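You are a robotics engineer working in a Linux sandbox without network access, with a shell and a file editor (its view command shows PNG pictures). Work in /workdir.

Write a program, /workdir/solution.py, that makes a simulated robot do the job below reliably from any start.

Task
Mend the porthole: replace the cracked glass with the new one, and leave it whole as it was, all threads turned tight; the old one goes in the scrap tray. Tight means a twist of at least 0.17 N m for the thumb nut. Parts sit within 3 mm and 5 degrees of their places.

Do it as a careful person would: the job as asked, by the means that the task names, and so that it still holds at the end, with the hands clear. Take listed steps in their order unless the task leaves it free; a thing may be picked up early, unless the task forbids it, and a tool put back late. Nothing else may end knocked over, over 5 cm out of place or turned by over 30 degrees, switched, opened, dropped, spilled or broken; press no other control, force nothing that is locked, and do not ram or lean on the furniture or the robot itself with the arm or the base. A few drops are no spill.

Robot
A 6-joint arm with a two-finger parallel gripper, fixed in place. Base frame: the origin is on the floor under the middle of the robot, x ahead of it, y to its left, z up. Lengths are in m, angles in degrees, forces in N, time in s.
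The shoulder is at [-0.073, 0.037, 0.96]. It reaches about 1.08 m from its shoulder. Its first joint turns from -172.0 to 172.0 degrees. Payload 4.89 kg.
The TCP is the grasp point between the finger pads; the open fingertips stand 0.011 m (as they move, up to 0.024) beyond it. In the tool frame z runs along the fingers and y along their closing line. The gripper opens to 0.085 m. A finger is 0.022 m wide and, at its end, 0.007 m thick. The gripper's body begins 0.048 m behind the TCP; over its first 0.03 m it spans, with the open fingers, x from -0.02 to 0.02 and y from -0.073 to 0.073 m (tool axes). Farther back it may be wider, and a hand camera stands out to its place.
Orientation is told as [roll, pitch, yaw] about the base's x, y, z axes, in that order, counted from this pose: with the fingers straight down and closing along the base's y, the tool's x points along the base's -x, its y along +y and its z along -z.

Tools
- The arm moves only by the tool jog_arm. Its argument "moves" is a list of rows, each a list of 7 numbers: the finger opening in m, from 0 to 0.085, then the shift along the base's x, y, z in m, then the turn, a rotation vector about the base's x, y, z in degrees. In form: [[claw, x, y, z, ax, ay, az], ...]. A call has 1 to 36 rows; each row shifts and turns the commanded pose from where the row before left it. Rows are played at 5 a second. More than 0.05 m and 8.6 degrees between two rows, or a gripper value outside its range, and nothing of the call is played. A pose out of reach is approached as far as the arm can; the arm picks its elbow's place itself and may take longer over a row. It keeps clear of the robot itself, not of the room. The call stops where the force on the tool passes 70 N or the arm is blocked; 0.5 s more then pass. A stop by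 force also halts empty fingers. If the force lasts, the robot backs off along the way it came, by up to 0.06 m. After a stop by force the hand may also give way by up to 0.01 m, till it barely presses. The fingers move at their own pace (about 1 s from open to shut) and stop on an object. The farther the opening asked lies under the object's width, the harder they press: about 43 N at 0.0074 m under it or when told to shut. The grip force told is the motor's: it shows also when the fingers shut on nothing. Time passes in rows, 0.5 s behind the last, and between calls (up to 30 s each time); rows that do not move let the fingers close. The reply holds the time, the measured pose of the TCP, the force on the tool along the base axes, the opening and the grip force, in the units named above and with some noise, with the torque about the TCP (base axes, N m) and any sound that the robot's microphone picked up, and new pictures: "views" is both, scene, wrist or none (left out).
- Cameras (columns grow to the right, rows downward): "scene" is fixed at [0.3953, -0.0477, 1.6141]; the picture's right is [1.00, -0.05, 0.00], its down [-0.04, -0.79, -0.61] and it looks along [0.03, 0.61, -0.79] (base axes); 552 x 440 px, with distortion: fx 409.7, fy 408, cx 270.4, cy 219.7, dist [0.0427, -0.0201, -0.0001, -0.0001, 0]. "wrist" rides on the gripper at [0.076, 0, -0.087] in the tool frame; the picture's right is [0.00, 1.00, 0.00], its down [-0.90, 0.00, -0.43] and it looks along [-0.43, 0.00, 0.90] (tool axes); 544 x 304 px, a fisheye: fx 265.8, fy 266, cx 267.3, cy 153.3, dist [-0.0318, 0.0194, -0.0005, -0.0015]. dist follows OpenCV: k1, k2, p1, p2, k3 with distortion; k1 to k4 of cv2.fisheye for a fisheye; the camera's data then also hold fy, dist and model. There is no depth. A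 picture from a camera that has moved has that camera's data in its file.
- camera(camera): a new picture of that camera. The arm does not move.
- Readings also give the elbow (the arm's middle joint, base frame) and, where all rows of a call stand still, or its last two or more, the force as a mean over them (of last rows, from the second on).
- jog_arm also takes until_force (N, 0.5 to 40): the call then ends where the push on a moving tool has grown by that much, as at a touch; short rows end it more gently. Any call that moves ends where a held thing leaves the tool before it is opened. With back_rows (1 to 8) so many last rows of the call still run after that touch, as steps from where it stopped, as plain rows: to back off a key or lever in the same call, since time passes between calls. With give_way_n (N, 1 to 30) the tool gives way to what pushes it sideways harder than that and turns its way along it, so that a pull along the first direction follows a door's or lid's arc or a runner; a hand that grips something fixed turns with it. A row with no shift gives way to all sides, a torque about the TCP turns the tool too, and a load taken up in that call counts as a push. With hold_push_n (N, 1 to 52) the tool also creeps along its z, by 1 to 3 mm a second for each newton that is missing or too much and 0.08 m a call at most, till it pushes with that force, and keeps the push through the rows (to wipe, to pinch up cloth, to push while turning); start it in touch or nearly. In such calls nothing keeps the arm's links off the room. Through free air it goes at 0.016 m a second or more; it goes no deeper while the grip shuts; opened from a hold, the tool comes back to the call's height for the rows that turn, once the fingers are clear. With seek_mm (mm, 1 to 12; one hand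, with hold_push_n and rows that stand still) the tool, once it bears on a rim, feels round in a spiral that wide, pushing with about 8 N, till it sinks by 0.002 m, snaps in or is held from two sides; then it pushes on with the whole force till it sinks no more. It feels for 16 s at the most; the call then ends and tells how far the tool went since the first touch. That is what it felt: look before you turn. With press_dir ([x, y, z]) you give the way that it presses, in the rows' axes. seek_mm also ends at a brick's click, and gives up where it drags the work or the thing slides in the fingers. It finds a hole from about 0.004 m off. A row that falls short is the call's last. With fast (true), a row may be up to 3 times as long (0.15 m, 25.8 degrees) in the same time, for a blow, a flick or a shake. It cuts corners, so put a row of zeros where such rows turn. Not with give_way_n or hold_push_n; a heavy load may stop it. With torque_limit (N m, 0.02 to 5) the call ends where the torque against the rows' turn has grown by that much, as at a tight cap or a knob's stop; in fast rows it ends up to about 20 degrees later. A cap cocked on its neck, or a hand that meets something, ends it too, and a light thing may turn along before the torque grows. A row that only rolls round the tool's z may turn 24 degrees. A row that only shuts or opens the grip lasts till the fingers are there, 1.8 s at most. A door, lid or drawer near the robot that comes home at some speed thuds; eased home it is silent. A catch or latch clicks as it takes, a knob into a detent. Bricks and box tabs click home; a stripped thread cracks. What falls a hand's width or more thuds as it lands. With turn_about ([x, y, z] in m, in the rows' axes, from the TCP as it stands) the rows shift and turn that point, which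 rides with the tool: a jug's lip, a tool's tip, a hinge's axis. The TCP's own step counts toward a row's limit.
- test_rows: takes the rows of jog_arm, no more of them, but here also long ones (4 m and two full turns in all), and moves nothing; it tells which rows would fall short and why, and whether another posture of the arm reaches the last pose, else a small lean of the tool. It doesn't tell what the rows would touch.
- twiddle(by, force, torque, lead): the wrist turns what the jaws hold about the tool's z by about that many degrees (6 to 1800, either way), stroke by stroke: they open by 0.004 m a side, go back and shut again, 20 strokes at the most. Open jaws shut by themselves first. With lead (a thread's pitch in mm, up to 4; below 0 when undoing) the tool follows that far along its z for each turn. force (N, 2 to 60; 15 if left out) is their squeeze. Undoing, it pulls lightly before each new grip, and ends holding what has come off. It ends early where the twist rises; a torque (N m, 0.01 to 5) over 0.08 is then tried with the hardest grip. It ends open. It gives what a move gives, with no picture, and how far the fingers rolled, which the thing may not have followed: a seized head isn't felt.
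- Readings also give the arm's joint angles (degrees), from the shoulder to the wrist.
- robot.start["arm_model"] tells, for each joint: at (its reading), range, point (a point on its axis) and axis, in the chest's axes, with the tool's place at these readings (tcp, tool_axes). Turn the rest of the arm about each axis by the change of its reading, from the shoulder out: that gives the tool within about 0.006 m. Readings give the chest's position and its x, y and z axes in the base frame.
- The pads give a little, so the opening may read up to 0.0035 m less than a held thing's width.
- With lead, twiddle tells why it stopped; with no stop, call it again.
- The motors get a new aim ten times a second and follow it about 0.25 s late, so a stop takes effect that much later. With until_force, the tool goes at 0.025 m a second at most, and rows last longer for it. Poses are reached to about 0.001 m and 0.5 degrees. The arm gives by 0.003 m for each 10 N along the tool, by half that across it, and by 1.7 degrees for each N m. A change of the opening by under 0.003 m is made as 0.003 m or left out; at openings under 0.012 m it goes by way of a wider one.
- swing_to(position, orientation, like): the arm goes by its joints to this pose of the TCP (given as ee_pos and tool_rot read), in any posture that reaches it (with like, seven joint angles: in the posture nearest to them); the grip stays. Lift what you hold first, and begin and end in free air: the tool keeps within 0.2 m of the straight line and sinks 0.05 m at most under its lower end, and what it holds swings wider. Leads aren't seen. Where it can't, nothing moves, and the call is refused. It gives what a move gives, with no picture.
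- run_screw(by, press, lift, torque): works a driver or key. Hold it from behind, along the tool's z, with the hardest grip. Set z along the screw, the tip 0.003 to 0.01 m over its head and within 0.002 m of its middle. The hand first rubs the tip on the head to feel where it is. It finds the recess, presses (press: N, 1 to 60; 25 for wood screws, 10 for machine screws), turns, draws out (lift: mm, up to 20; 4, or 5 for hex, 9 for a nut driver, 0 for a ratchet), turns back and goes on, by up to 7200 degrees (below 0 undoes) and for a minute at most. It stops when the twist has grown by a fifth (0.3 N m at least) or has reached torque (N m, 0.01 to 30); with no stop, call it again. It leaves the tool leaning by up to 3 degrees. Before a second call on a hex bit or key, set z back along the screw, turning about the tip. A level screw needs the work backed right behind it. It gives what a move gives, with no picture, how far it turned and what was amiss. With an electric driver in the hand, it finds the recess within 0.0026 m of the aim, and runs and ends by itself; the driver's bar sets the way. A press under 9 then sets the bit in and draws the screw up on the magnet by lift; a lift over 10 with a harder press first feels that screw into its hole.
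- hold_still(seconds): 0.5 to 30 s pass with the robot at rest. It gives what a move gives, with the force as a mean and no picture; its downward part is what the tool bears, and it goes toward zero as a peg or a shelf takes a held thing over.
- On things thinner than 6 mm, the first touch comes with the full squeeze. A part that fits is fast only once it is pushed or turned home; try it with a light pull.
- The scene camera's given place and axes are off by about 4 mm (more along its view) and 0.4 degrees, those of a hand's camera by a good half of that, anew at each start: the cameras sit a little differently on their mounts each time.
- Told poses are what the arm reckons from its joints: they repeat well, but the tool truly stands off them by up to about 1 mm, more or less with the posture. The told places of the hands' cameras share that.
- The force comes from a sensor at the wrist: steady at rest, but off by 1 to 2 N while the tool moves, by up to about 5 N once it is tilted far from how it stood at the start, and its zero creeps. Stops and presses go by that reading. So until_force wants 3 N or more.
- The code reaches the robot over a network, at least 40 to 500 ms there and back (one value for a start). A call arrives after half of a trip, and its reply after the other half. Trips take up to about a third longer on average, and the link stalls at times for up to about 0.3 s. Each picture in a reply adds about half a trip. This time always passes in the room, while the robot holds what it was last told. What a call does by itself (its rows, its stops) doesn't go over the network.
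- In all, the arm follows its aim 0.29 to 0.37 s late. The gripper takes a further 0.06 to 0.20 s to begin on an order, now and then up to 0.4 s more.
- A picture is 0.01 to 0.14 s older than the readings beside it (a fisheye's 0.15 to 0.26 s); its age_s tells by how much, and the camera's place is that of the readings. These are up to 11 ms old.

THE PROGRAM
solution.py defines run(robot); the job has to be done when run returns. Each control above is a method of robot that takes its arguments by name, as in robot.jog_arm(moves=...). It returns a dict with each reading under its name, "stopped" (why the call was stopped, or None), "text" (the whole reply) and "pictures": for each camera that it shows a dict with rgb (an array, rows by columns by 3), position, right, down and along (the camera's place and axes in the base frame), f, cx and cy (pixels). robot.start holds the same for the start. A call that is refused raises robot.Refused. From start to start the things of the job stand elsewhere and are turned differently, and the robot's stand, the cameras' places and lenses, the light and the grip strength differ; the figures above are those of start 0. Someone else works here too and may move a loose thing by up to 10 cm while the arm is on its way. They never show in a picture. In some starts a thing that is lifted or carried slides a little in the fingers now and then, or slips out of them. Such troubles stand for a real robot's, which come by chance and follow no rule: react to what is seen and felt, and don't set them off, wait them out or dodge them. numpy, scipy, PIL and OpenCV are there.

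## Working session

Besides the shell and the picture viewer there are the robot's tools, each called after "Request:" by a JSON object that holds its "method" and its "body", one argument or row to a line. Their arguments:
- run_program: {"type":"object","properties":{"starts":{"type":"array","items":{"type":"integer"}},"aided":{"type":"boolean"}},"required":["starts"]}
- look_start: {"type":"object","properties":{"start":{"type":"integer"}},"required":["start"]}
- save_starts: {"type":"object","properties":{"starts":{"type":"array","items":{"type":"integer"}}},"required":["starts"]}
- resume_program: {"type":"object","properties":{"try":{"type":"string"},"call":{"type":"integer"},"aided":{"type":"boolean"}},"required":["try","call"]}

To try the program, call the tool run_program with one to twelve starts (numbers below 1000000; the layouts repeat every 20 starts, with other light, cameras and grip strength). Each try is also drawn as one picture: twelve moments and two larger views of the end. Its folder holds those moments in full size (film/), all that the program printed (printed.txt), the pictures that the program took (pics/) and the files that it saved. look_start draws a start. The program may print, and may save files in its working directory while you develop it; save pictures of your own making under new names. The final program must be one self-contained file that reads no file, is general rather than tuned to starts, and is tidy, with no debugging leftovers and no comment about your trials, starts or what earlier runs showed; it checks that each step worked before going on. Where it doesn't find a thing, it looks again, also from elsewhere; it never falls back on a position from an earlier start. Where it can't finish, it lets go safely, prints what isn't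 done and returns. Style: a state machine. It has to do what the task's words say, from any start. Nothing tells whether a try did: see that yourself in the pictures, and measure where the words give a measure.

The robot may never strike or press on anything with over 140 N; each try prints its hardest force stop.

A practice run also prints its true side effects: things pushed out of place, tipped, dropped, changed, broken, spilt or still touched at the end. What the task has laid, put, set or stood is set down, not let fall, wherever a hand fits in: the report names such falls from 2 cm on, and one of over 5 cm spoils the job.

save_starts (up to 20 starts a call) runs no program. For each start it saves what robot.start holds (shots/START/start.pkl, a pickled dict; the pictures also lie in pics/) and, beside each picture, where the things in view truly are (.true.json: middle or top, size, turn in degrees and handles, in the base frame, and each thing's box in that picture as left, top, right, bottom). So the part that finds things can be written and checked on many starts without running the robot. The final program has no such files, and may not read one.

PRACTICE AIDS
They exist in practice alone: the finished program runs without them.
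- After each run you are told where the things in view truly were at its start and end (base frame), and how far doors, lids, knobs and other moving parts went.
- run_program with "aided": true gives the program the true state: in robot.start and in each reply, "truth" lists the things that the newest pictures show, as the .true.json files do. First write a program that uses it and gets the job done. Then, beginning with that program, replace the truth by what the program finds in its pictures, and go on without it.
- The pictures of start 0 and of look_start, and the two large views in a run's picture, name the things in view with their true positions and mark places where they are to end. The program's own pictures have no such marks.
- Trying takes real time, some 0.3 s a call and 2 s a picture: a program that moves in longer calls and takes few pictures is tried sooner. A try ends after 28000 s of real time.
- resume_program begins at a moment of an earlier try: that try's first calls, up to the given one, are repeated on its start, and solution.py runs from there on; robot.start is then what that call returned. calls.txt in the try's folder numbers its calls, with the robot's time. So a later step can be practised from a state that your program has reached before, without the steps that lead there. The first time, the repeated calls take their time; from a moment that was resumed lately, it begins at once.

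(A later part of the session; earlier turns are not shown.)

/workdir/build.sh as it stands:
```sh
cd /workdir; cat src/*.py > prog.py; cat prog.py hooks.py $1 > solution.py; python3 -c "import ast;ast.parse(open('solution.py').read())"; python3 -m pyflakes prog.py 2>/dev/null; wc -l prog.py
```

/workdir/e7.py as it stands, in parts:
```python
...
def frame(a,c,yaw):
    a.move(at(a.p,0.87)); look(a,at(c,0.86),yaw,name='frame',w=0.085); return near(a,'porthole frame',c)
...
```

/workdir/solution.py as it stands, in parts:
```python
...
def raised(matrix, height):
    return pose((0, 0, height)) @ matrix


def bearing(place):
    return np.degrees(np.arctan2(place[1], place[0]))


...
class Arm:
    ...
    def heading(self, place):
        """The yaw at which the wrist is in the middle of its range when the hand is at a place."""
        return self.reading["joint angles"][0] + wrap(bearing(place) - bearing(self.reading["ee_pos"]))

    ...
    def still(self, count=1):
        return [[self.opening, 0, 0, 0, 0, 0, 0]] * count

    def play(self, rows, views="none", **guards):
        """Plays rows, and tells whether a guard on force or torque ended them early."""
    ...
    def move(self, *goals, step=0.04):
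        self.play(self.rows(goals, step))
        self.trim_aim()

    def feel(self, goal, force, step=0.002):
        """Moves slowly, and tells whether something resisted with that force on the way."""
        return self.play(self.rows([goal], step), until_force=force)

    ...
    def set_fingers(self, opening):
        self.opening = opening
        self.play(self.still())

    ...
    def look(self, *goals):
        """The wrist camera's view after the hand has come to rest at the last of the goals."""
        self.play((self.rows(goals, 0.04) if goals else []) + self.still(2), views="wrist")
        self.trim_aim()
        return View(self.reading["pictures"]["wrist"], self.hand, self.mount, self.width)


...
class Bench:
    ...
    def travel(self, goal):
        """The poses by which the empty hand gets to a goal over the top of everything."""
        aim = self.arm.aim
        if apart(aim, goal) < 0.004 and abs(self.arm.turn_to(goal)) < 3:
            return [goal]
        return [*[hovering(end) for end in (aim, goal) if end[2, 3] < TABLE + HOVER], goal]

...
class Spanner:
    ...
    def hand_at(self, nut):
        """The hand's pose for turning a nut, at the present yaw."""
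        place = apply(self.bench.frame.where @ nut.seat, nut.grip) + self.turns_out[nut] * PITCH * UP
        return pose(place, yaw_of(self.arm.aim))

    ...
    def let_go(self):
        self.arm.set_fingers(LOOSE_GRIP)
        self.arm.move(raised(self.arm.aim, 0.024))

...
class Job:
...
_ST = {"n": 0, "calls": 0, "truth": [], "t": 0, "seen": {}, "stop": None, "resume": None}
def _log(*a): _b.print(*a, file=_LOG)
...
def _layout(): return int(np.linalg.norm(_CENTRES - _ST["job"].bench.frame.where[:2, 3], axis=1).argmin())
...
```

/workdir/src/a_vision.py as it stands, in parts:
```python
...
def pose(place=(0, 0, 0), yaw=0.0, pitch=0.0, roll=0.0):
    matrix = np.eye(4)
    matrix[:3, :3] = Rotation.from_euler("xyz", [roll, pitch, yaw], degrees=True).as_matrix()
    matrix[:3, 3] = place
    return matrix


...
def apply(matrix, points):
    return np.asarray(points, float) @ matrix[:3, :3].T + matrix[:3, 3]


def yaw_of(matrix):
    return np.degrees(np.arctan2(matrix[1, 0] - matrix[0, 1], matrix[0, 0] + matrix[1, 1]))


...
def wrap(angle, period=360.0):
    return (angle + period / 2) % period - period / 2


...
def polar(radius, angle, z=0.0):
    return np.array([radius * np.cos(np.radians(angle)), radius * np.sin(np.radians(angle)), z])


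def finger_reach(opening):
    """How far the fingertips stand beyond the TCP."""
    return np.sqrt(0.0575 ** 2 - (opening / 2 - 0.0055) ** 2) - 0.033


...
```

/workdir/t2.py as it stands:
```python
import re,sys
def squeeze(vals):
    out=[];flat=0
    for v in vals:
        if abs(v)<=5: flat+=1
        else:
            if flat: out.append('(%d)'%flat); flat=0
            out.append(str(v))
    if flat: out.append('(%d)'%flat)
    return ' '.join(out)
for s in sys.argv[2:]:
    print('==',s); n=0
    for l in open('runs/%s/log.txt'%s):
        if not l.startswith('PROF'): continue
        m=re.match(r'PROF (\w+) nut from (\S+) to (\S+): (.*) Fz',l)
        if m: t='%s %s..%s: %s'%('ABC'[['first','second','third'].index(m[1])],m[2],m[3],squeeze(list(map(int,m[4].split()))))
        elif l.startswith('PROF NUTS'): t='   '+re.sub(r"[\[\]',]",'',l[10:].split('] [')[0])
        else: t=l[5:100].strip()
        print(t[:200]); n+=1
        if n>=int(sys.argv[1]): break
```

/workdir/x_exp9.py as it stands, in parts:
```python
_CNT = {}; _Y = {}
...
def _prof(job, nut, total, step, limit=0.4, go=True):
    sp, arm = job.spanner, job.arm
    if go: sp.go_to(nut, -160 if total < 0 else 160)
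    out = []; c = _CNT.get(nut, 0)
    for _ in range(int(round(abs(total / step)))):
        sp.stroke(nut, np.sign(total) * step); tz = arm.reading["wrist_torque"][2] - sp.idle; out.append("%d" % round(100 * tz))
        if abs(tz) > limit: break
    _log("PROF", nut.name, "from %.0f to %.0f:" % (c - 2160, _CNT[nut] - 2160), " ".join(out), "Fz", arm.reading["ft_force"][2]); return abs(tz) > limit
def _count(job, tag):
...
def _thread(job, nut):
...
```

```bash
cd /workdir && python3 t2.py 12 030_start440 030_start441 030_start442 030_start446 030_start450 030_start451 030_start459 | cut -c1-170; sed -n '/^_MODE/,$p' x_exp10.py | head -40 | cut -c1-200
```

```text
== 030_start440
MODE notray
catches first nut 0.1 True
COUNT down [-130] [808] [('gasket', 784, 0), (' bezel', 792, 0), (' guard', 807, 0)] t=740
A -130..190: (40)
COUNT seat [191] [807] [('gasket', 784, 1), (' bezel', 792, 1), (' guard', 807, 1)] t=805
== 030_start441
MODE new_guard
low guard 42.2
catches first nut 0.4 True
COUNT down [-129] [808] [('gasket', 744, 0), (' bezel', 752, 0), (' guard', 792, 0)] t=674
A -129..6: (13) 7 13 21 24
A 6..-33: -12 -17 -24 -20 -16 -11 -6 (1)
A -33..36: (1) 12 16 20 23 25 43 36 28 19 (1) 23 45 35
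COUNT seat [8] [807] [('gasket', 744, 0), (' bezel', 752, 0), (' guard', 792, 0)] t=730
== 030_start442
MODE old_guard
low guard 42.4
catches first nut -0.2 True
COUNT down [-130] [808] [('gasket', 744, 0), (' bezel', 752, 0), (' guard', 792, 0)] t=540
A -130..-3: (13) 11 18 24
A -3..-42: -8 -26 -23 -19 -13 -7 (2)
A -42..27: (1) 6 11 14 20 23 23 45 34 26 17 (1) 21 45
COUNT seat [0] [807] [('gasket', 744, 0), (' bezel', 752, 0), (' guard', 792, 0)] t=592
== 030_start446
MODE noglass
low bezel 40.9
low guard 50.4
catches first nut -0.3 True
COUNT down [-130] [808] [('gasket', 777, 0), (' bezel', 785, 0), (' guard', 800, 0)] t=665
A -130..-2: (6) 6 (6) 14 22 26
A -2..-42: -8 -17 -26 -20 -17 -13 -6 (1)
A -42..28: 8 11 18 18 23 23 42 36 26 17 11 20 42 34
COUNT seat [-2] [807] [('gasket', 777, 0), (' bezel', 785, 0), (' guard', 800, 0)] t=725
== 030_start450
MODE new_guard
low guard 42.0
catches first nut 1.5 False
COUNT down [-130] [809] [('gasket', 744, 0), (' bezel', 752, 0), (' guard', 792, 0)] t=683
A -130..190: (40)
COUNT seat [187] [808] [('gasket', 744, 0), (' bezel', 752, 0), (' guard', 792, 0)] t=735
A 187..379: (6) 6 22 20 22 20 29
A 379..339: -25 -26 -22 -17 -11 -7 (2)
A 339..409: (2) 9 14 17 22 24 36 35 28 18 12 16 36
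COUNT seat [323] [807] [('gasket', 744, 0), (' bezel', 752, 0), (' guard', 792, 0)] t=778
== 030_start451
MODE old_newtray
catches first nut -0.3 True
COUNT down [-130] [808] [('gasket', 784, 0), (' bezel', 792, 0), (' guard', 807, 0)] t=780
A -130..190: (40)
COUNT seat [189] [807] [('gasket', 784, 1), (' bezel', 792, 2), (' guard', 807, 2)] t=830
== 030_start459
MODE only_guard
low guard 32.1
catches first nut -0.1 True
COUNT down [-129] [808] [('gasket', 744, 0), (' bezel', 752, 0), (' guard', 782, 0)] t=650
A -129..6: (12) 7 16 15 16 25
A 6..-34: -22 -16 -10 -6 (4)
A -34..36: (4) 12 16 21 25 23 44 35 22 14 (1)
COUNT seat [0] [807] [('gasket', 744, 0), (' bezel', 752, 0), (' guard', 782, 0)] t=708
_MODE = {0: "old", 1: "old_newpark", 2: "old_newtray", 6: "old_viatray", 9: "closed_newpark", 11: "old", 12: "old_newpark", 13: "old_newtray", 10: "old_viatray", 7: "closed_newpark", 15: "new_yaw", 19
def _m(): return _MODE.get(_ST.setdefault("lay", _layout()), "old")
def _ft(self, f=Job.find_tray): _log("PROF MODE", _m()); return f(self)
_ft.__name__ = "find_tray"; Job.find_tray = _ft
def _move_new(job):
    if not _ST.get("moved"):
        b = job.bench; b.look_at(b.new_glass); job.handler.take(b.new_glass); job.handler.park(); _ST["moved"] = 1
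def _rn(self, f=Job.remove_nuts):
    if _m() != "closed_newpark": return f(self)
    nut = self.bench.nuts[0]; _move_new(self)
    if self.to_remove: return self.remove_nuts if f(self) == self.remove_nuts else self.fit_nuts
    return self.fit_nuts
_rn.__name__ = "remove_nuts"; Job.remove_nuts = _rn
def _scrap(self, f=Job.scrap_old_glass):
    b, m = self.bench, _m()
    if m in ("old", "old_newpark", "old_newtray") and not _ST.get("sw"):
        while not self.put_aside(b.old_glass): pass
        if m == "old_newpark": _move_new(self)
        _ST["sw"] = 1; b.new_glass, b.old_glass = b.old_glass, b.new_glass
    if m in ("old", "old_newpark"): return self.fit_new_glass
    r = f(self)
    if r == self.fit_new_glass and m == "old_viatray":
        b.new_glass, b.old_glass = b.old_glass, b.new_glass
        b.new_glass.holder, b.new_glass.seat, b.new_glass.fitted = b.frame, b.old_glass.seat, False
    return r
_scrap.__name__ = "scrap_old_glass"; Job.scrap_old_glass = _scrap
def _fng(self, f=Job.fit_new_glass):
    if _m() != "new_yaw": return f(self)
    b, h = self.bench, self.handler; glass = b.new_glass
    b.look_at(glass); t = [t for t in _ST["truth"] if t["name"] == "glass"][0]
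    h.take(glass)
    h.insert(glass.seat, 0.0022, yaw_of(self.arm.aim) + (yaw_of(b.frame.where) - 90) - t["yaw"]); h.release(); b.sits_right(glass)
    _log("PROF glass", [(t["name"], t["yaw"]) for t in _ST["truth"] if t["name"] in ("glass", "porthole frame")])
    return self.fit_bezel
_fng.__name__ = "fit_new_glass"; Job.fit_new_glass = _fng
def _fn(self):
    nuts = self.bench.nuts
    for nut in nuts[:2]:
        if nut in _ST.setdefault("done", []): continue
        if not nut.fitted: _thread(self, nut)
```

```bash
cd /workdir && python3 t2.py 14 031_start460 031_start461 031_start462 031_start466 031_start467 031_start469 031_start471 031_start472 031_start473 031_start475 031_start479 | grep -v catches | cut -c1-150
```

```text
== 031_start460
MODE old
COUNT down [-129] [809] [('gasket', 783, 0), (' bezel', 792, 0), (' guard', 806, 0)] t=675
A -129..191: (40)
COUNT seat [191] [808] [('gasket', 783, 0), (' bezel', 792, 0), (' guard', 806, 0)] t=724
COUNT down [-360, -130] [809, 808] [('gasket', 783, 0), (' bezel', 792, 0), (' guard', 806, 0)]
B -130..-2: (13) 9 18 25
B -2..-41: -12 -16 -24 -22 -14 -11 (2)
B -41..28: (1) 9 13 16 20 26 22 33 26 21 14 (1) 22 31
COUNT seat [-360, 3] [809, 807] [('gasket', 784, 0), (' bezel', 792, 0), (' guard', 807, 0)] t=
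== 031_start461
MODE old_newpark
COUNT down [-130] [808] [('gasket', 783, 0), (' bezel', 792, 0), (' guard', 806, 0)] t=691
A -130..6: (13) 6 13 22 25
A 6..-33: -19 -9 -19 -26 -21 -18 -12 (1)
A -33..36: 9 14 19 23 22 40 36 27 18 10 14 38 33 28
COUNT seat [8] [807] [('gasket', 783, 0), (' bezel', 792, 0), (' guard', 806, 0)] t=736
COUNT down [-342, -129] [808, 808] [('gasket', 783, 0), (' bezel', 792, 0), (' guard', 806, 0)]
B -129..-10: (12) 6 14 22
B -10..-49: -15 -11 -8 (5)
B -49..20: (5) 10 15 21 12 12 22 25 28 40
COUNT seat [-342, 1] [808, 807] [('gasket', 783, 0), (' bezel', 792, 0), (' guard', 807, 0)] t=
== 031_start462
MODE old_newtray
COUNT down [-129] [808] [('gasket', 784, 0), (' bezel', 792, 0), (' guard', 807, 0)] t=829
A -129..190: (28) 6 (7) 7 (3)
COUNT seat [190] [807] [('gasket', 784, 2), (' bezel', 792, 2), (' guard', 807, 2)] t=887
COUNT down [-359, -130] [808, 808] [('gasket', 783, 0), (' bezel', 792, 0), (' guard', 806, 0)]
B -130..-2: (13) 9 16 23
B -2..-41: -8 -14 -21 -16 -12 -6 (2)
B -41..28: (1) 6 10 16 20 26 25 40 37 28 15 10 18 42
COUNT seat [-359, 6] [808, 807] [('gasket', 784, 0), (' bezel', 792, 0), (' guard', 807, 0)] t=
== 031_start466
MODE old_viatray
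COUNT down [-130] [808] [('gasket', 784, 0), (' bezel', 792, 0), (' guard', 807, 0)] t=744
A -130..190: (40)
COUNT seat [190] [807] [('gasket', 784, 1), (' bezel', 792, 2), (' guard', 807, 2)] t=808
COUNT down [-358, -130] [808, 808] [('gasket', 783, 0), (' bezel', 792, 0), (' guard', 806, 0)]
B -130..-2: (13) 12 21 26
B -2..-42: -20 (1) -25 -22 -18 -11 -8 (1)
B -42..27: 7 10 16 21 26 25 50 40 32 22 6 27 49 40
COUNT seat [-360, 0] [808, 807] [('gasket', 784, 0), (' bezel', 792, 0), (' guard', 807, 0)] t=
== 031_start467
MODE closed_newpark
COUNT down [-130] [808] [('gasket', 783, 0), (' bezel', 792, 0), (' guard', 806, 0)] t=451
A -130..-2: (13) 11 17 24
A -2..-42: -23 -20 -16 -11 (4)
A -42..28: (2) 7 10 14 20 24 27 31 34 28 20 12 12
COUNT seat [4] [807] [('gasket', 783, 0), (' bezel', 792, 0), (' guard', 806, 0)] t=506
COUNT down [-351, -130] [808, 809] [('gasket', 783, 0), (' bezel', 792, 0), (' guard', 806, 0)]
B -130..190: (40)
COUNT seat [-351, 190] [808, 808] [('gasket', 783, 0), (' bezel', 792, 0), (' guard', 806, 0)]
== 031_start469
MODE closed_newpark
COUNT down [-130] [808] [('gasket', 783, 0), (' bezel', 792, 0), (' guard', 806, 0)] t=433
A -130..6: (13) 9 14 21 26
A 6..-34: -26 -22 -15 -12 (4)
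A -34..36: (3) 9 14 19 23 26 40 38 32 24 16 19
COUNT seat [2] [807] [('gasket', 783, 0), (' bezel', 792, 0), (' guard', 806, 0)] t=481
COUNT down [-358, -130] [808, 808] [('gasket', 783, 0), (' bezel', 792, 0), (' guard', 806, 0)]
B -130..-2: (13) 10 18 24
B -2..-42: -22 -21 -19 -11 -6 (3)
B -42..28: (2) 6 10 15 20 25 26 41 35 31 22 16 21
COUNT seat [-358, 4] [808, 807] [('gasket', 783, 0), (' bezel', 792, 0), (' guard', 807, 0)] t=
== 031_start471
MODE old
COUNT down [-129] [808] [('gasket', 783, 0), (' bezel', 792, 0), (' guard', 806, 0)] t=711
A -129..-2: (13) 9 16 23
A -2..-41: -10 -21 -18 -11 -6 (3)
A -41..28: (2) 8 13 17 21 23 28 38 30 22 15 11 26
COUNT seat [7] [807] [('gasket', 783, 0), (' bezel', 792, 0), (' guard', 806, 0)] t=760
COUNT down [-345, -129] [808, 808] [('gasket', 783, 0), (' bezel', 792, 0), (' guard', 806, 0)]
B -129..-2: (13) 10 19 25
B -2..-41: -20 -22 -17 -13 -8 (3)
B -41..28: (3) 11 17 21 26 19 43 34 26 18 12 24
COUNT seat [-345, 4] [808, 807] [('gasket', 784, 0), (' bezel', 792, 0), (' guard', 807, 0)] t=
== 031_start472
MODE old_newpark
COUNT down [-129] [808] [('gasket', 784, 0), (' bezel', 792, 0), (' guard', 807, 0)] t=728
A -129..78: (24) 16 38
A 78..39: -16 (4) -6 (2)
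A 39..108: (6) 32 37 31 23 15 13 34 35
COUNT seat [65] [807] [('gasket', 784, 0), (' bezel', 792, 0), (' guard', 807, 0)] t=793
COUNT down [-359, -130] [808, 808] [('gasket', 783, 0), (' bezel', 792, 0), (' guard', 806, 0)]
B -130..-3: (13) 13 20 27
B -3..-42: -15 (1) -22 -24 -19 -15 -9 (1)
B -42..27: 8 14 19 24 27 29 41 34 26 17 8 29 40 31
COUNT seat [-359, 0] [808, 807] [('gasket', 784, 0), (' bezel', 792, 0), (' guard', 807, 0)] t=
== 031_start473
MODE old_newtray
COUNT down [-129] [808] [('gasket', 783, 0), (' bezel', 792, 0), (' guard', 806, 0)] t=771
A -129..38: (15) 7 11 20 (1) 21 31
A 38..-2: -25 -29 -16 -16 -11 -6 (2)
A -2..68: (2) 9 14 19 23 23 33 36 25 17 12 14 30
COUNT seat [20] [807] [('gasket', 783, 0), (' bezel', 792, 0), (' guard', 806, 0)] t=828
COUNT down [-354, -130] [808, 808] [('gasket', 783, 0), (' bezel', 792, 0), (' guard', 806, 0)]
B -130..-2: (13) 8 18 23
B -2..-42: -13 -10 -24 -20 -13 -10 -6 (1)
B -42..28: (1) 6 9 15 20 23 25 41 32 22 13 (1) 23 42
COUNT seat [-354, 3] [808, 807] [('gasket', 784, 0), (' bezel', 792, 0), (' guard', 807, 0)] t=
== 031_start475
MODE new_yaw
glass [('porthole frame', -95.0), ('glass', -95.0)]
COUNT down [-130] [808] [('gasket', 783, 0), (' bezel', 792, 0), (' guard', 806, 0)] t=684
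A -130..190: (39) 7
COUNT seat [190] [807] [('gasket', 784, 1), (' bezel', 792, 2), (' guard', 807, 2)] t=735
COUNT down [-360, -129] [808, 808] [('gasket', 784, 0), (' bezel', 792, 0), (' guard', 807, 0)]
B -129..191: (40)
COUNT seat [-360, 191] [808, 807] [('gasket', 784, 1), (' bezel', 792, 2), (' guard', 807, 2)]
== 031_start479
MODE new_yaw
glass [('porthole frame', -82.0), ('glass', -81.0)]
COUNT down [-130] [808] [('gasket', 783, 0), (' bezel', 792, 0), (' guard', 806, 0)] t=726
A -130..190: (40)
COUNT seat [190] [807] [('gasket', 784, 1), (' bezel', 792, 2), (' guard', 807, 2)] t=779
COUNT down [-361, -129] [808, 808] [('gasket', 784, 0), (' bezel', 792, 0), (' guard', 807, 0)]
B -129..190: (27) 6 (10) 6 11
COUNT seat [-361, 185] [808, 807] [('gasket', 784, 1), (' bezel', 792, 2), (' guard', 807, 2)]
```

```bash
cd /workdir && grep -h -E "PROF (COUNT|NUTS)" runs/0[12]*/log.txt | grep -E " (z)?80[3-6][],' ]" | grep -E "z80[0-6]|\[80[0-6]|, 80[0-6][],].*\[" | cut -c1-170 | head -12; grep -l -E "z80[0-5]|\[80[0-5]" runs/0[12]*/log.txt | head -20
```

```text
PROF NUTS seat ['-23 z806', '-', '-'] [('gasket', [0.572, 0.471, 0.786], 5), ('bezel', [0.585, 0.473, 0.793], 5), ('guard', [0.585, 0.474, 0.808], 5)]
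PROF NUTS seat ['55 z805', '-', '-'] [('gasket', [0.572, 0.471, 0.787], 8), ('bezel', [0.585, 0.473, 0.794], 8), ('guard', [0.585, 0.474, 0.808], 8)]
PROF NUTS tw ['6 z806', '-', '-'] [('gasket', [0.641, 0.428, 0.786], 5), ('bezel', [0.653, 0.429, 0.793], 5), ('guard', [0.654, 0.429, 0.808], 5)]
PROF NUTS tw ['20 z806', '-99 z811', '-'] [('gasket', [0.641, 0.428, 0.785], 4), ('bezel', [0.653, 0.429, 0.793], 4), ('guard', [0.653, 0.43, 0.807], 4)]
PROF NUTS tw ['40 z806', '-89 z811', '-162 z810'] [('gasket', [0.639, 0.428, 0.785], 3), ('bezel', [0.653, 0.429, 0.793], 3), ('guard', [0.653, 0.429, 0.807], 3)]
PROF NUTS tw ['39 z806', '-88 z811', '-161 z810'] [('gasket', [0.639, 0.427, 0.785], 3), ('bezel', [0.653, 0.429, 0.793], 3), ('guard', [0.653, 0.429, 0.807], 3)]
PROF NUTS tw ['39 z806', '74 z810', '-157 z810'] [('gasket', [0.639, 0.427, 0.785], 3), ('bezel', [0.653, 0.429, 0.793], 3), ('guard', [0.653, 0.429, 0.807], 3)]
PROF NUTS tw ['39 z806', '78 z810', '-161 z810'] [('gasket', [0.639, 0.427, 0.785], 3), ('bezel', [0.653, 0.429, 0.793], 3), ('guard', [0.653, 0.429, 0.807], 3)]
PROF NUTS seat ['-13 z806', '-', '-'] [('gasket', [0.464, 0.462, 0.786], 5), ('bezel', [0.476, 0.46, 0.793], 6), ('guard', [0.477, 0.46, 0.808], 6)]
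PROF NUTS seat ['57 z805', '-', '-'] [('gasket', [0.464, 0.462, 0.787], 8), ('bezel', [0.476, 0.46, 0.794], 8), ('guard', [0.477, 0.46, 0.808], 8)]
PROF NUTS seat ['-26 z805', '-', '-'] [('gasket', [0.464, 0.462, 0.788], 9), ('bezel', [0.476, 0.46, 0.794], 9), ('guard', [0.478, 0.46, 0.809], 9)]
runs/012_start200/log.txt
runs/018_start246/log.txt
runs/018_start249/log.txt
runs/020_start290/log.txt
runs/021_start302/log.txt
runs/021_start312/log.txt
runs/021_start313/log.txt
runs/023_start349/log.txt
runs/024_start366/log.txt
runs/024_start369/log.txt
runs/024_start372/log.txt
runs/028_start409/log.txt
runs/028_start412/log.txt
runs/029_start432/log.txt
runs/029_start435/log.txt
```

```bash
cd /workdir && cat t10.py | head -20; ls runs | grep -E "^02[78]" | tr '\n' ' '; for r in 028_start400 028_start401; do echo == $r; python3 t10.py $r 0 1400 2>/dev/null | cut -c1-120 | head -48; done
```

```text
import re,sys
run,t0,t1=sys.argv[1],float(sys.argv[2]),float(sys.argv[3]); t=0; out=[]
for l in open('runs/%s/log.txt'%run):
    m=re.match(r'  c\d+ t=(\S+)',l)
    if m: t=float(m[1]); continue
    if not t0<=t<=t1: continue
    m=re.match(r'STRAIN (\w+) nut (\S+) idle (\S+) most (\S+): (.*)',l)
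    if m:
        v=[int(x)-round(100*float(m[3])) for x in m[5].split()]; s=-1 if float(m[2])>0 else 1
        out.append('%s%s(%s)'%('ABC'[['first','second','third'].index(m[1])],'<' if s<0 else '>',' '.join(str(s*x) for x in v)))
    elif l.startswith('== STATE'): out.append('\n'+l.split()[2]+' %.0f:'%t)
    elif l.startswith('PROF COUNT'): out.append(re.sub(r'\] \[80.*','',l[11:].strip())+']')
print(' '.join(out))
027_start380 027_start381 027_start383 027_start384 027_start385 027_start386 027_start388 027_start391 027_start394 027_start396 027_start397 027_start398 028_start400 028_start402 028_start405 028_start406 028_start407 028_start409 028_start411 028_start412 028_start413 028_start414 028_start417 028_start419 == 028_start400

find_porthole 0: 
find_tray 21: 
find_new_glass 32: 
remove_nuts 58: 
remove_nuts 144: 
remove_nuts 150: 
remove_nuts 236: 
remove_nuts 243: 
remove_nuts 329: 
remove_guard 336: 
recover 362: 
remove_guard 367: 
remove_guard 410: 
remove_bezel 417: 
remove_bezel 452: 
scrap_old_glass 458: 
scrap_old_glass 492: 
fit_new_glass 503: 
fit_bezel 560: 
fit_guard 618: 
fit_nuts 673: 
fit_nuts 770: 
fit_nuts 869: 
fit_nuts 968: 
tighten_nuts 968:
== 028_start401
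```

```bash
cd /workdir && for r in 029_start421 029_start426 029_start435 029_start439; do [ -d runs/$r ] && { echo == $r; python3 t10.py $r 0 1500 | grep -E "^(tighten|test|retighten)" | cut -c1-700; }; done; ls runs | grep ^029 | tr '\n' ' '
```

```text
== 029_start421
tighten_nuts 1030: A>(2 1 2 0 2 1 2) B>(0 0 -2 1 1 2 1) C>(-1 0 1 1 0 3 -1) A>(2 3 3 3 3 2 1) B>(1 0 1 2 2 3 2) C>(0 2 2 0 1 3 0) A>(2 2 2 1 3 3 2) B>(1 2 0 1 1 3 1) C>(4 3 3 2 4 4 3) A>(1 3 0 2 2 3 3) B>(2 2 3 1 2 2 2) C>(4 3 3 5 5 7 8) A>(2 5 3 8 8 12 9) B>(3 3 3 2 2 3 0) C>(9 20 22 27 27 31) A>(1 17 20 26 38) B>(1 2 1 0 0 1 2) B>(1 2 1 0 1 3 2) B>(4 3 2 3 2 2 0) B>(3 2 4 4 5 2 2) B>(1 2 2 3 10 33) stalled [68, 213, 39] 
test_nuts 1328: A>(24 18 11 19 30 29 31) A<(26) A>(33) B>(24 25 17 8 28 38) B<(3 2 1 2 1 2) B>(3 2 3 1 13 39) 
retighten_nuts 1369: C<(7 27 38 29 23 19 11) A<(11 22 22 20 16 11 10) B>(22 23 13 6 22 37 31) C>(21 14 -1 21) A>(7 14 18 20) B>(11 3 3 2 1 2 3) C>(24 17 10 19 38) A>(13 17 7 22 34) B>(9 35) again [68, 256, 38] 
test_nuts 1489: B>(18 33)
== 029_start435
tighten_nuts 1003: A>(3 3 3 4 0 2 3) B>(2 3 3 2 2 2 2) C>(2 4 2 2 3 4 5) A>(3 3 3 2 2 2 3) B>(1 3 4 2 1 3 3) C>(3 2 3 4 3 4 2) A>(4 2 5 4 4 2 2) B>(1 1 2 2 3 2 1) C>(3 4 3 2 5 5 5) A>(2 2 3 4 3 6 7) B>(4 16 4 5 10 7 12) C>(4 9 23 38) A>(4 3 5 6 7 8 12) B>(10 17 22 24 27 39) A>(11 16 24 28 37) stalled [69, 39, -6] 
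test_nuts 1233: A>(20 14 7 18 24 32) A<(26) A>(35) B>(17 25 13 7 28 37) B<(16 26) B>(28 36) C>(10 5 19 33) C<(6 7 6 2 2 0) C>(0 3 3 3 6 39) 
retighten_nuts 1295: A<(11 35 13 20 12 10 9) B<(14 17 20 16 7 10 5) C>(11 11 15 30 36 31 22) A>(5 9 15 27) B>(8 19 22 23) C>(16 11 15 23 39) A>(8 15 9 28 37) B>(17 6 21 31) again [67, 34, -3] 
test_nuts 1408: C>(18 12 15 28 42) C<(6 7 2 3 4 3) C>(4 5 5 5 17 37) 
retighten_nuts 1434: A<(9 11 14 10 14 7 6 7 4 13 3) B<(7 13 13 9 9 8 5 14 29 40 10) C>(16 11 9 23 6 3 11) A>(17 2 4 5)
== 029_start439
tighten_nuts 979: A>(1 2 4 4 1 3 2) B>(0 2 2 2 4 1 3) C>(-1 4 -2 1 1 2 2) A>(0 3 2 2 3 3 1) B>(4 6 3 5 5 4 6) C>(3 5 4 3 4 5 5) A>(3 4 4 7 6 5 5) B>(3 2 0 3 0 5 3) C>(2 1 3 4 10 17 3) A>(2 2 2 2 2 3 10) B>(-3 3 7 8 11 10 10) C>(7 5 4 8 11 15 22) A>(20 3 8 7 11 8 13) B>(13 6 24 33) C>(23 22 18 9 25 42) A>(6 23 38) stalled [57, 29, 38] 
test_nuts 1219: A>(6 26 36) A<(16 19 16 9 4 4) A>(12 14 14 13 30 37) 
retighten_nuts 1243: B<(12 6 7 17 11 9 10) C<(2 15 11 10 7 6 5) A>(4 26 41 27 20 20 6) B>(14 15 15 24) C>(7 5 10 10) A>(1 21 34) B>(8 6 22 38) C>(-1 20 11 16 29 32) again [59, 28, 38] 
test_nuts 1354: A>(7 22 40) A<(21) A>(35) B>(10 9 20 34) B<(20 16 10 11 8 7) B>(8 12 9 17 21 37) 
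retighten_nuts 1393: C<(6 17 9 5 9 5 4) A<(7 17 14 10 10 8 3) B>(16 6 15 29 33 27 24) C>(4 9 10 11) A>(6 8 4 10) B>(20 14 9 27 42) C>(13 15 8 17 33)
029_start421 029_start423 029_start424 029_start428 029_start430 029_start432 029_start434 029_start435 029_start436 029_start437 029_start438 029_start439 
```

```bash
cd /workdir && sed '/^_MODE/,$d' x_exp9.py > x_head.py && grep -n "def finger_reach" -A6 src/a_vision.py && cat x_head.py > x_exp11.py && cat >> x_exp11.py <<'EOF'
_MODE = {0: "knob", 2: "knob", 6: "knob", 9: "knob", 1: "finger", 7: "finger", 10: "finger", 12: "finger", 11: "tilt", 13: "tilt", 15: "tilt", 19: "finger"}
def _m(): return _MODE.get(_ST.setdefault("lay", _layout()), "knob")
def _c(nut): return _CNT[nut] - 2160
def _to(job, nut, target, step=8):
    d = target - _c(nut); n = max(1, round(abs(d) / step))
    _prof(job, nut, -d, abs(d) / n, limit=0.33); job.spanner.let_go()
def _knob(job, force):
    arm, b = job.arm, job.bench
    goal = pose(apply(b.frame.where, (0, 0, 0.076 + finger_reach(0))), yaw_of(arm.aim))
    arm.move(*b.travel(raised(goal, 0.03))); arm.set_fingers(0.0); arm.move(raised(goal, 0.005))
    arm.feel(raised(goal, -0.03), force, 0.001); arm.play(arm.still(8)); _log("PROF knob", arm.reading["ft_force"], "%.1f" % (1000 * (arm.hand - goal)[2, 3]))
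    arm.move(raised(goal, 0.03), step=0.005)
def _tilt(job, nut):
    arm, b = job.arm, job.bench
    out = (b.frame.where @ nut.seat)[:3, 3] - b.frame.where[:3, 3]; way = bearing(out)
    hand = pose(apply(b.guard.where, b.guard.grip), way + 90)
    arm.opening = b.guard.opening; arm.move(*b.travel(raised(hand, 0.03))); arm.feel(hand, 6, 0.003); arm.set_fingers(b.guard.squeeze)
    pivot = pose(b.guard.where[:3, 3] + polar(0.026, way), way); start = arm.aim
    for a, dz in ((2, -0.0005), (4, -0.001), (0, 0)):
        goal = raised(pivot @ pose(pitch=a) @ np.linalg.inv(pivot) @ start, dz)
        arm.look(goal); _log("PROF tilt", a, arm.reading["ft_force"], arm.reading["wrist_torque"], [(t["name"][-6:], round(1000 * t["centre"][2]), t["tilt"]) for t in _ST["truth"] if t["name"] in ("porthole guard", "porthole bezel")])
    arm.set_fingers(b.guard.opening); arm.move(raised(arm.aim, 0.03))
def _finger(job, nut, force):
    arm, b, sp = job.arm, job.bench, job.spanner
    way = bearing((b.frame.where @ nut.seat)[:3, 3] - b.frame.where[:3, 3])
    place = sp.hand_at(nut)[:3, 3]
    yaw = min((way + 90 + 25, way - 90 + 25), key=lambda y: abs(wrap(y - arm.heading(place))))
    hand = pose(place, yaw); arm.opening = 0.029
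    arm.move(*b.travel(raised(hand, 0.024))); arm.feel(hand, 6, 0.003)
    hit = arm.feel(raised(hand, -0.014), force, 0.001); f0 = arm.reading["ft_force"]; z = 1000 * (arm.hand - hand)[2, 3]
    arm.set_fingers(nut.squeeze); f1 = arm.reading["ft_force"]
    _log("PROF finger", hit, "%.1f" % z, f0, f1, arm.width)
    _prof(job, nut, -50, 5, limit=0.4, go=False); sp.let_go()
def _fn(self):
    nuts, m = self.bench.nuts, _m(); _log("PROF MODE", m)
    if m == "tilt":
        for nut in nuts[:2]:
            if nut in _ST.setdefault("done", []): continue
            if not nut.fitted: _thread(self, nut)
            _ST["done"].append(nut)
            _to(self, nut, -10); _tilt(self, nut); _to(self, nut, 40, 5); _to(self, nut, -50, 5); _count(self, "back"); _to(self, nut, 40, 5); _to(self, nut, -200, 24)
        return None
    for nut in nuts:
        if not nut.fitted: _thread(self, nut)
    if m == "knob":
        for nut in nuts: _to(self, nut, -10)
        _count(self, "near"); _knob(self, 38)
        for nut in nuts: _to(self, nut, 25, 5); _to(self, nut, -45, 5)
        _count(self, "end")
    else:
        for nut, force in zip(nuts, (4, 7, 12)):
            _to(self, nut, -55); _finger(self, nut, force); _to(self, nut, _c(nut) + 25, 5); _to(self, nut, -60, 5); _count(self, "after")
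_fn.__name__ = "fit_nuts"; Job.fit_nuts = _fn
TIME_LIMIT = 1200
EOF
bash build.sh x_exp11.py; python3 -m pyflakes solution.py | head
```

```text
58:def finger_reach(opening):
59-    """How far the fingertips stand beyond the TCP."""
60-    return np.sqrt(0.0575 ** 2 - (opening / 2 - 0.0055) ** 2) - 0.033
61-
62-
63-# ---------------------------------------------------------------------------------------------
64-# Pictures
1861 prog.py
python3.13: No module named pyflakes
```

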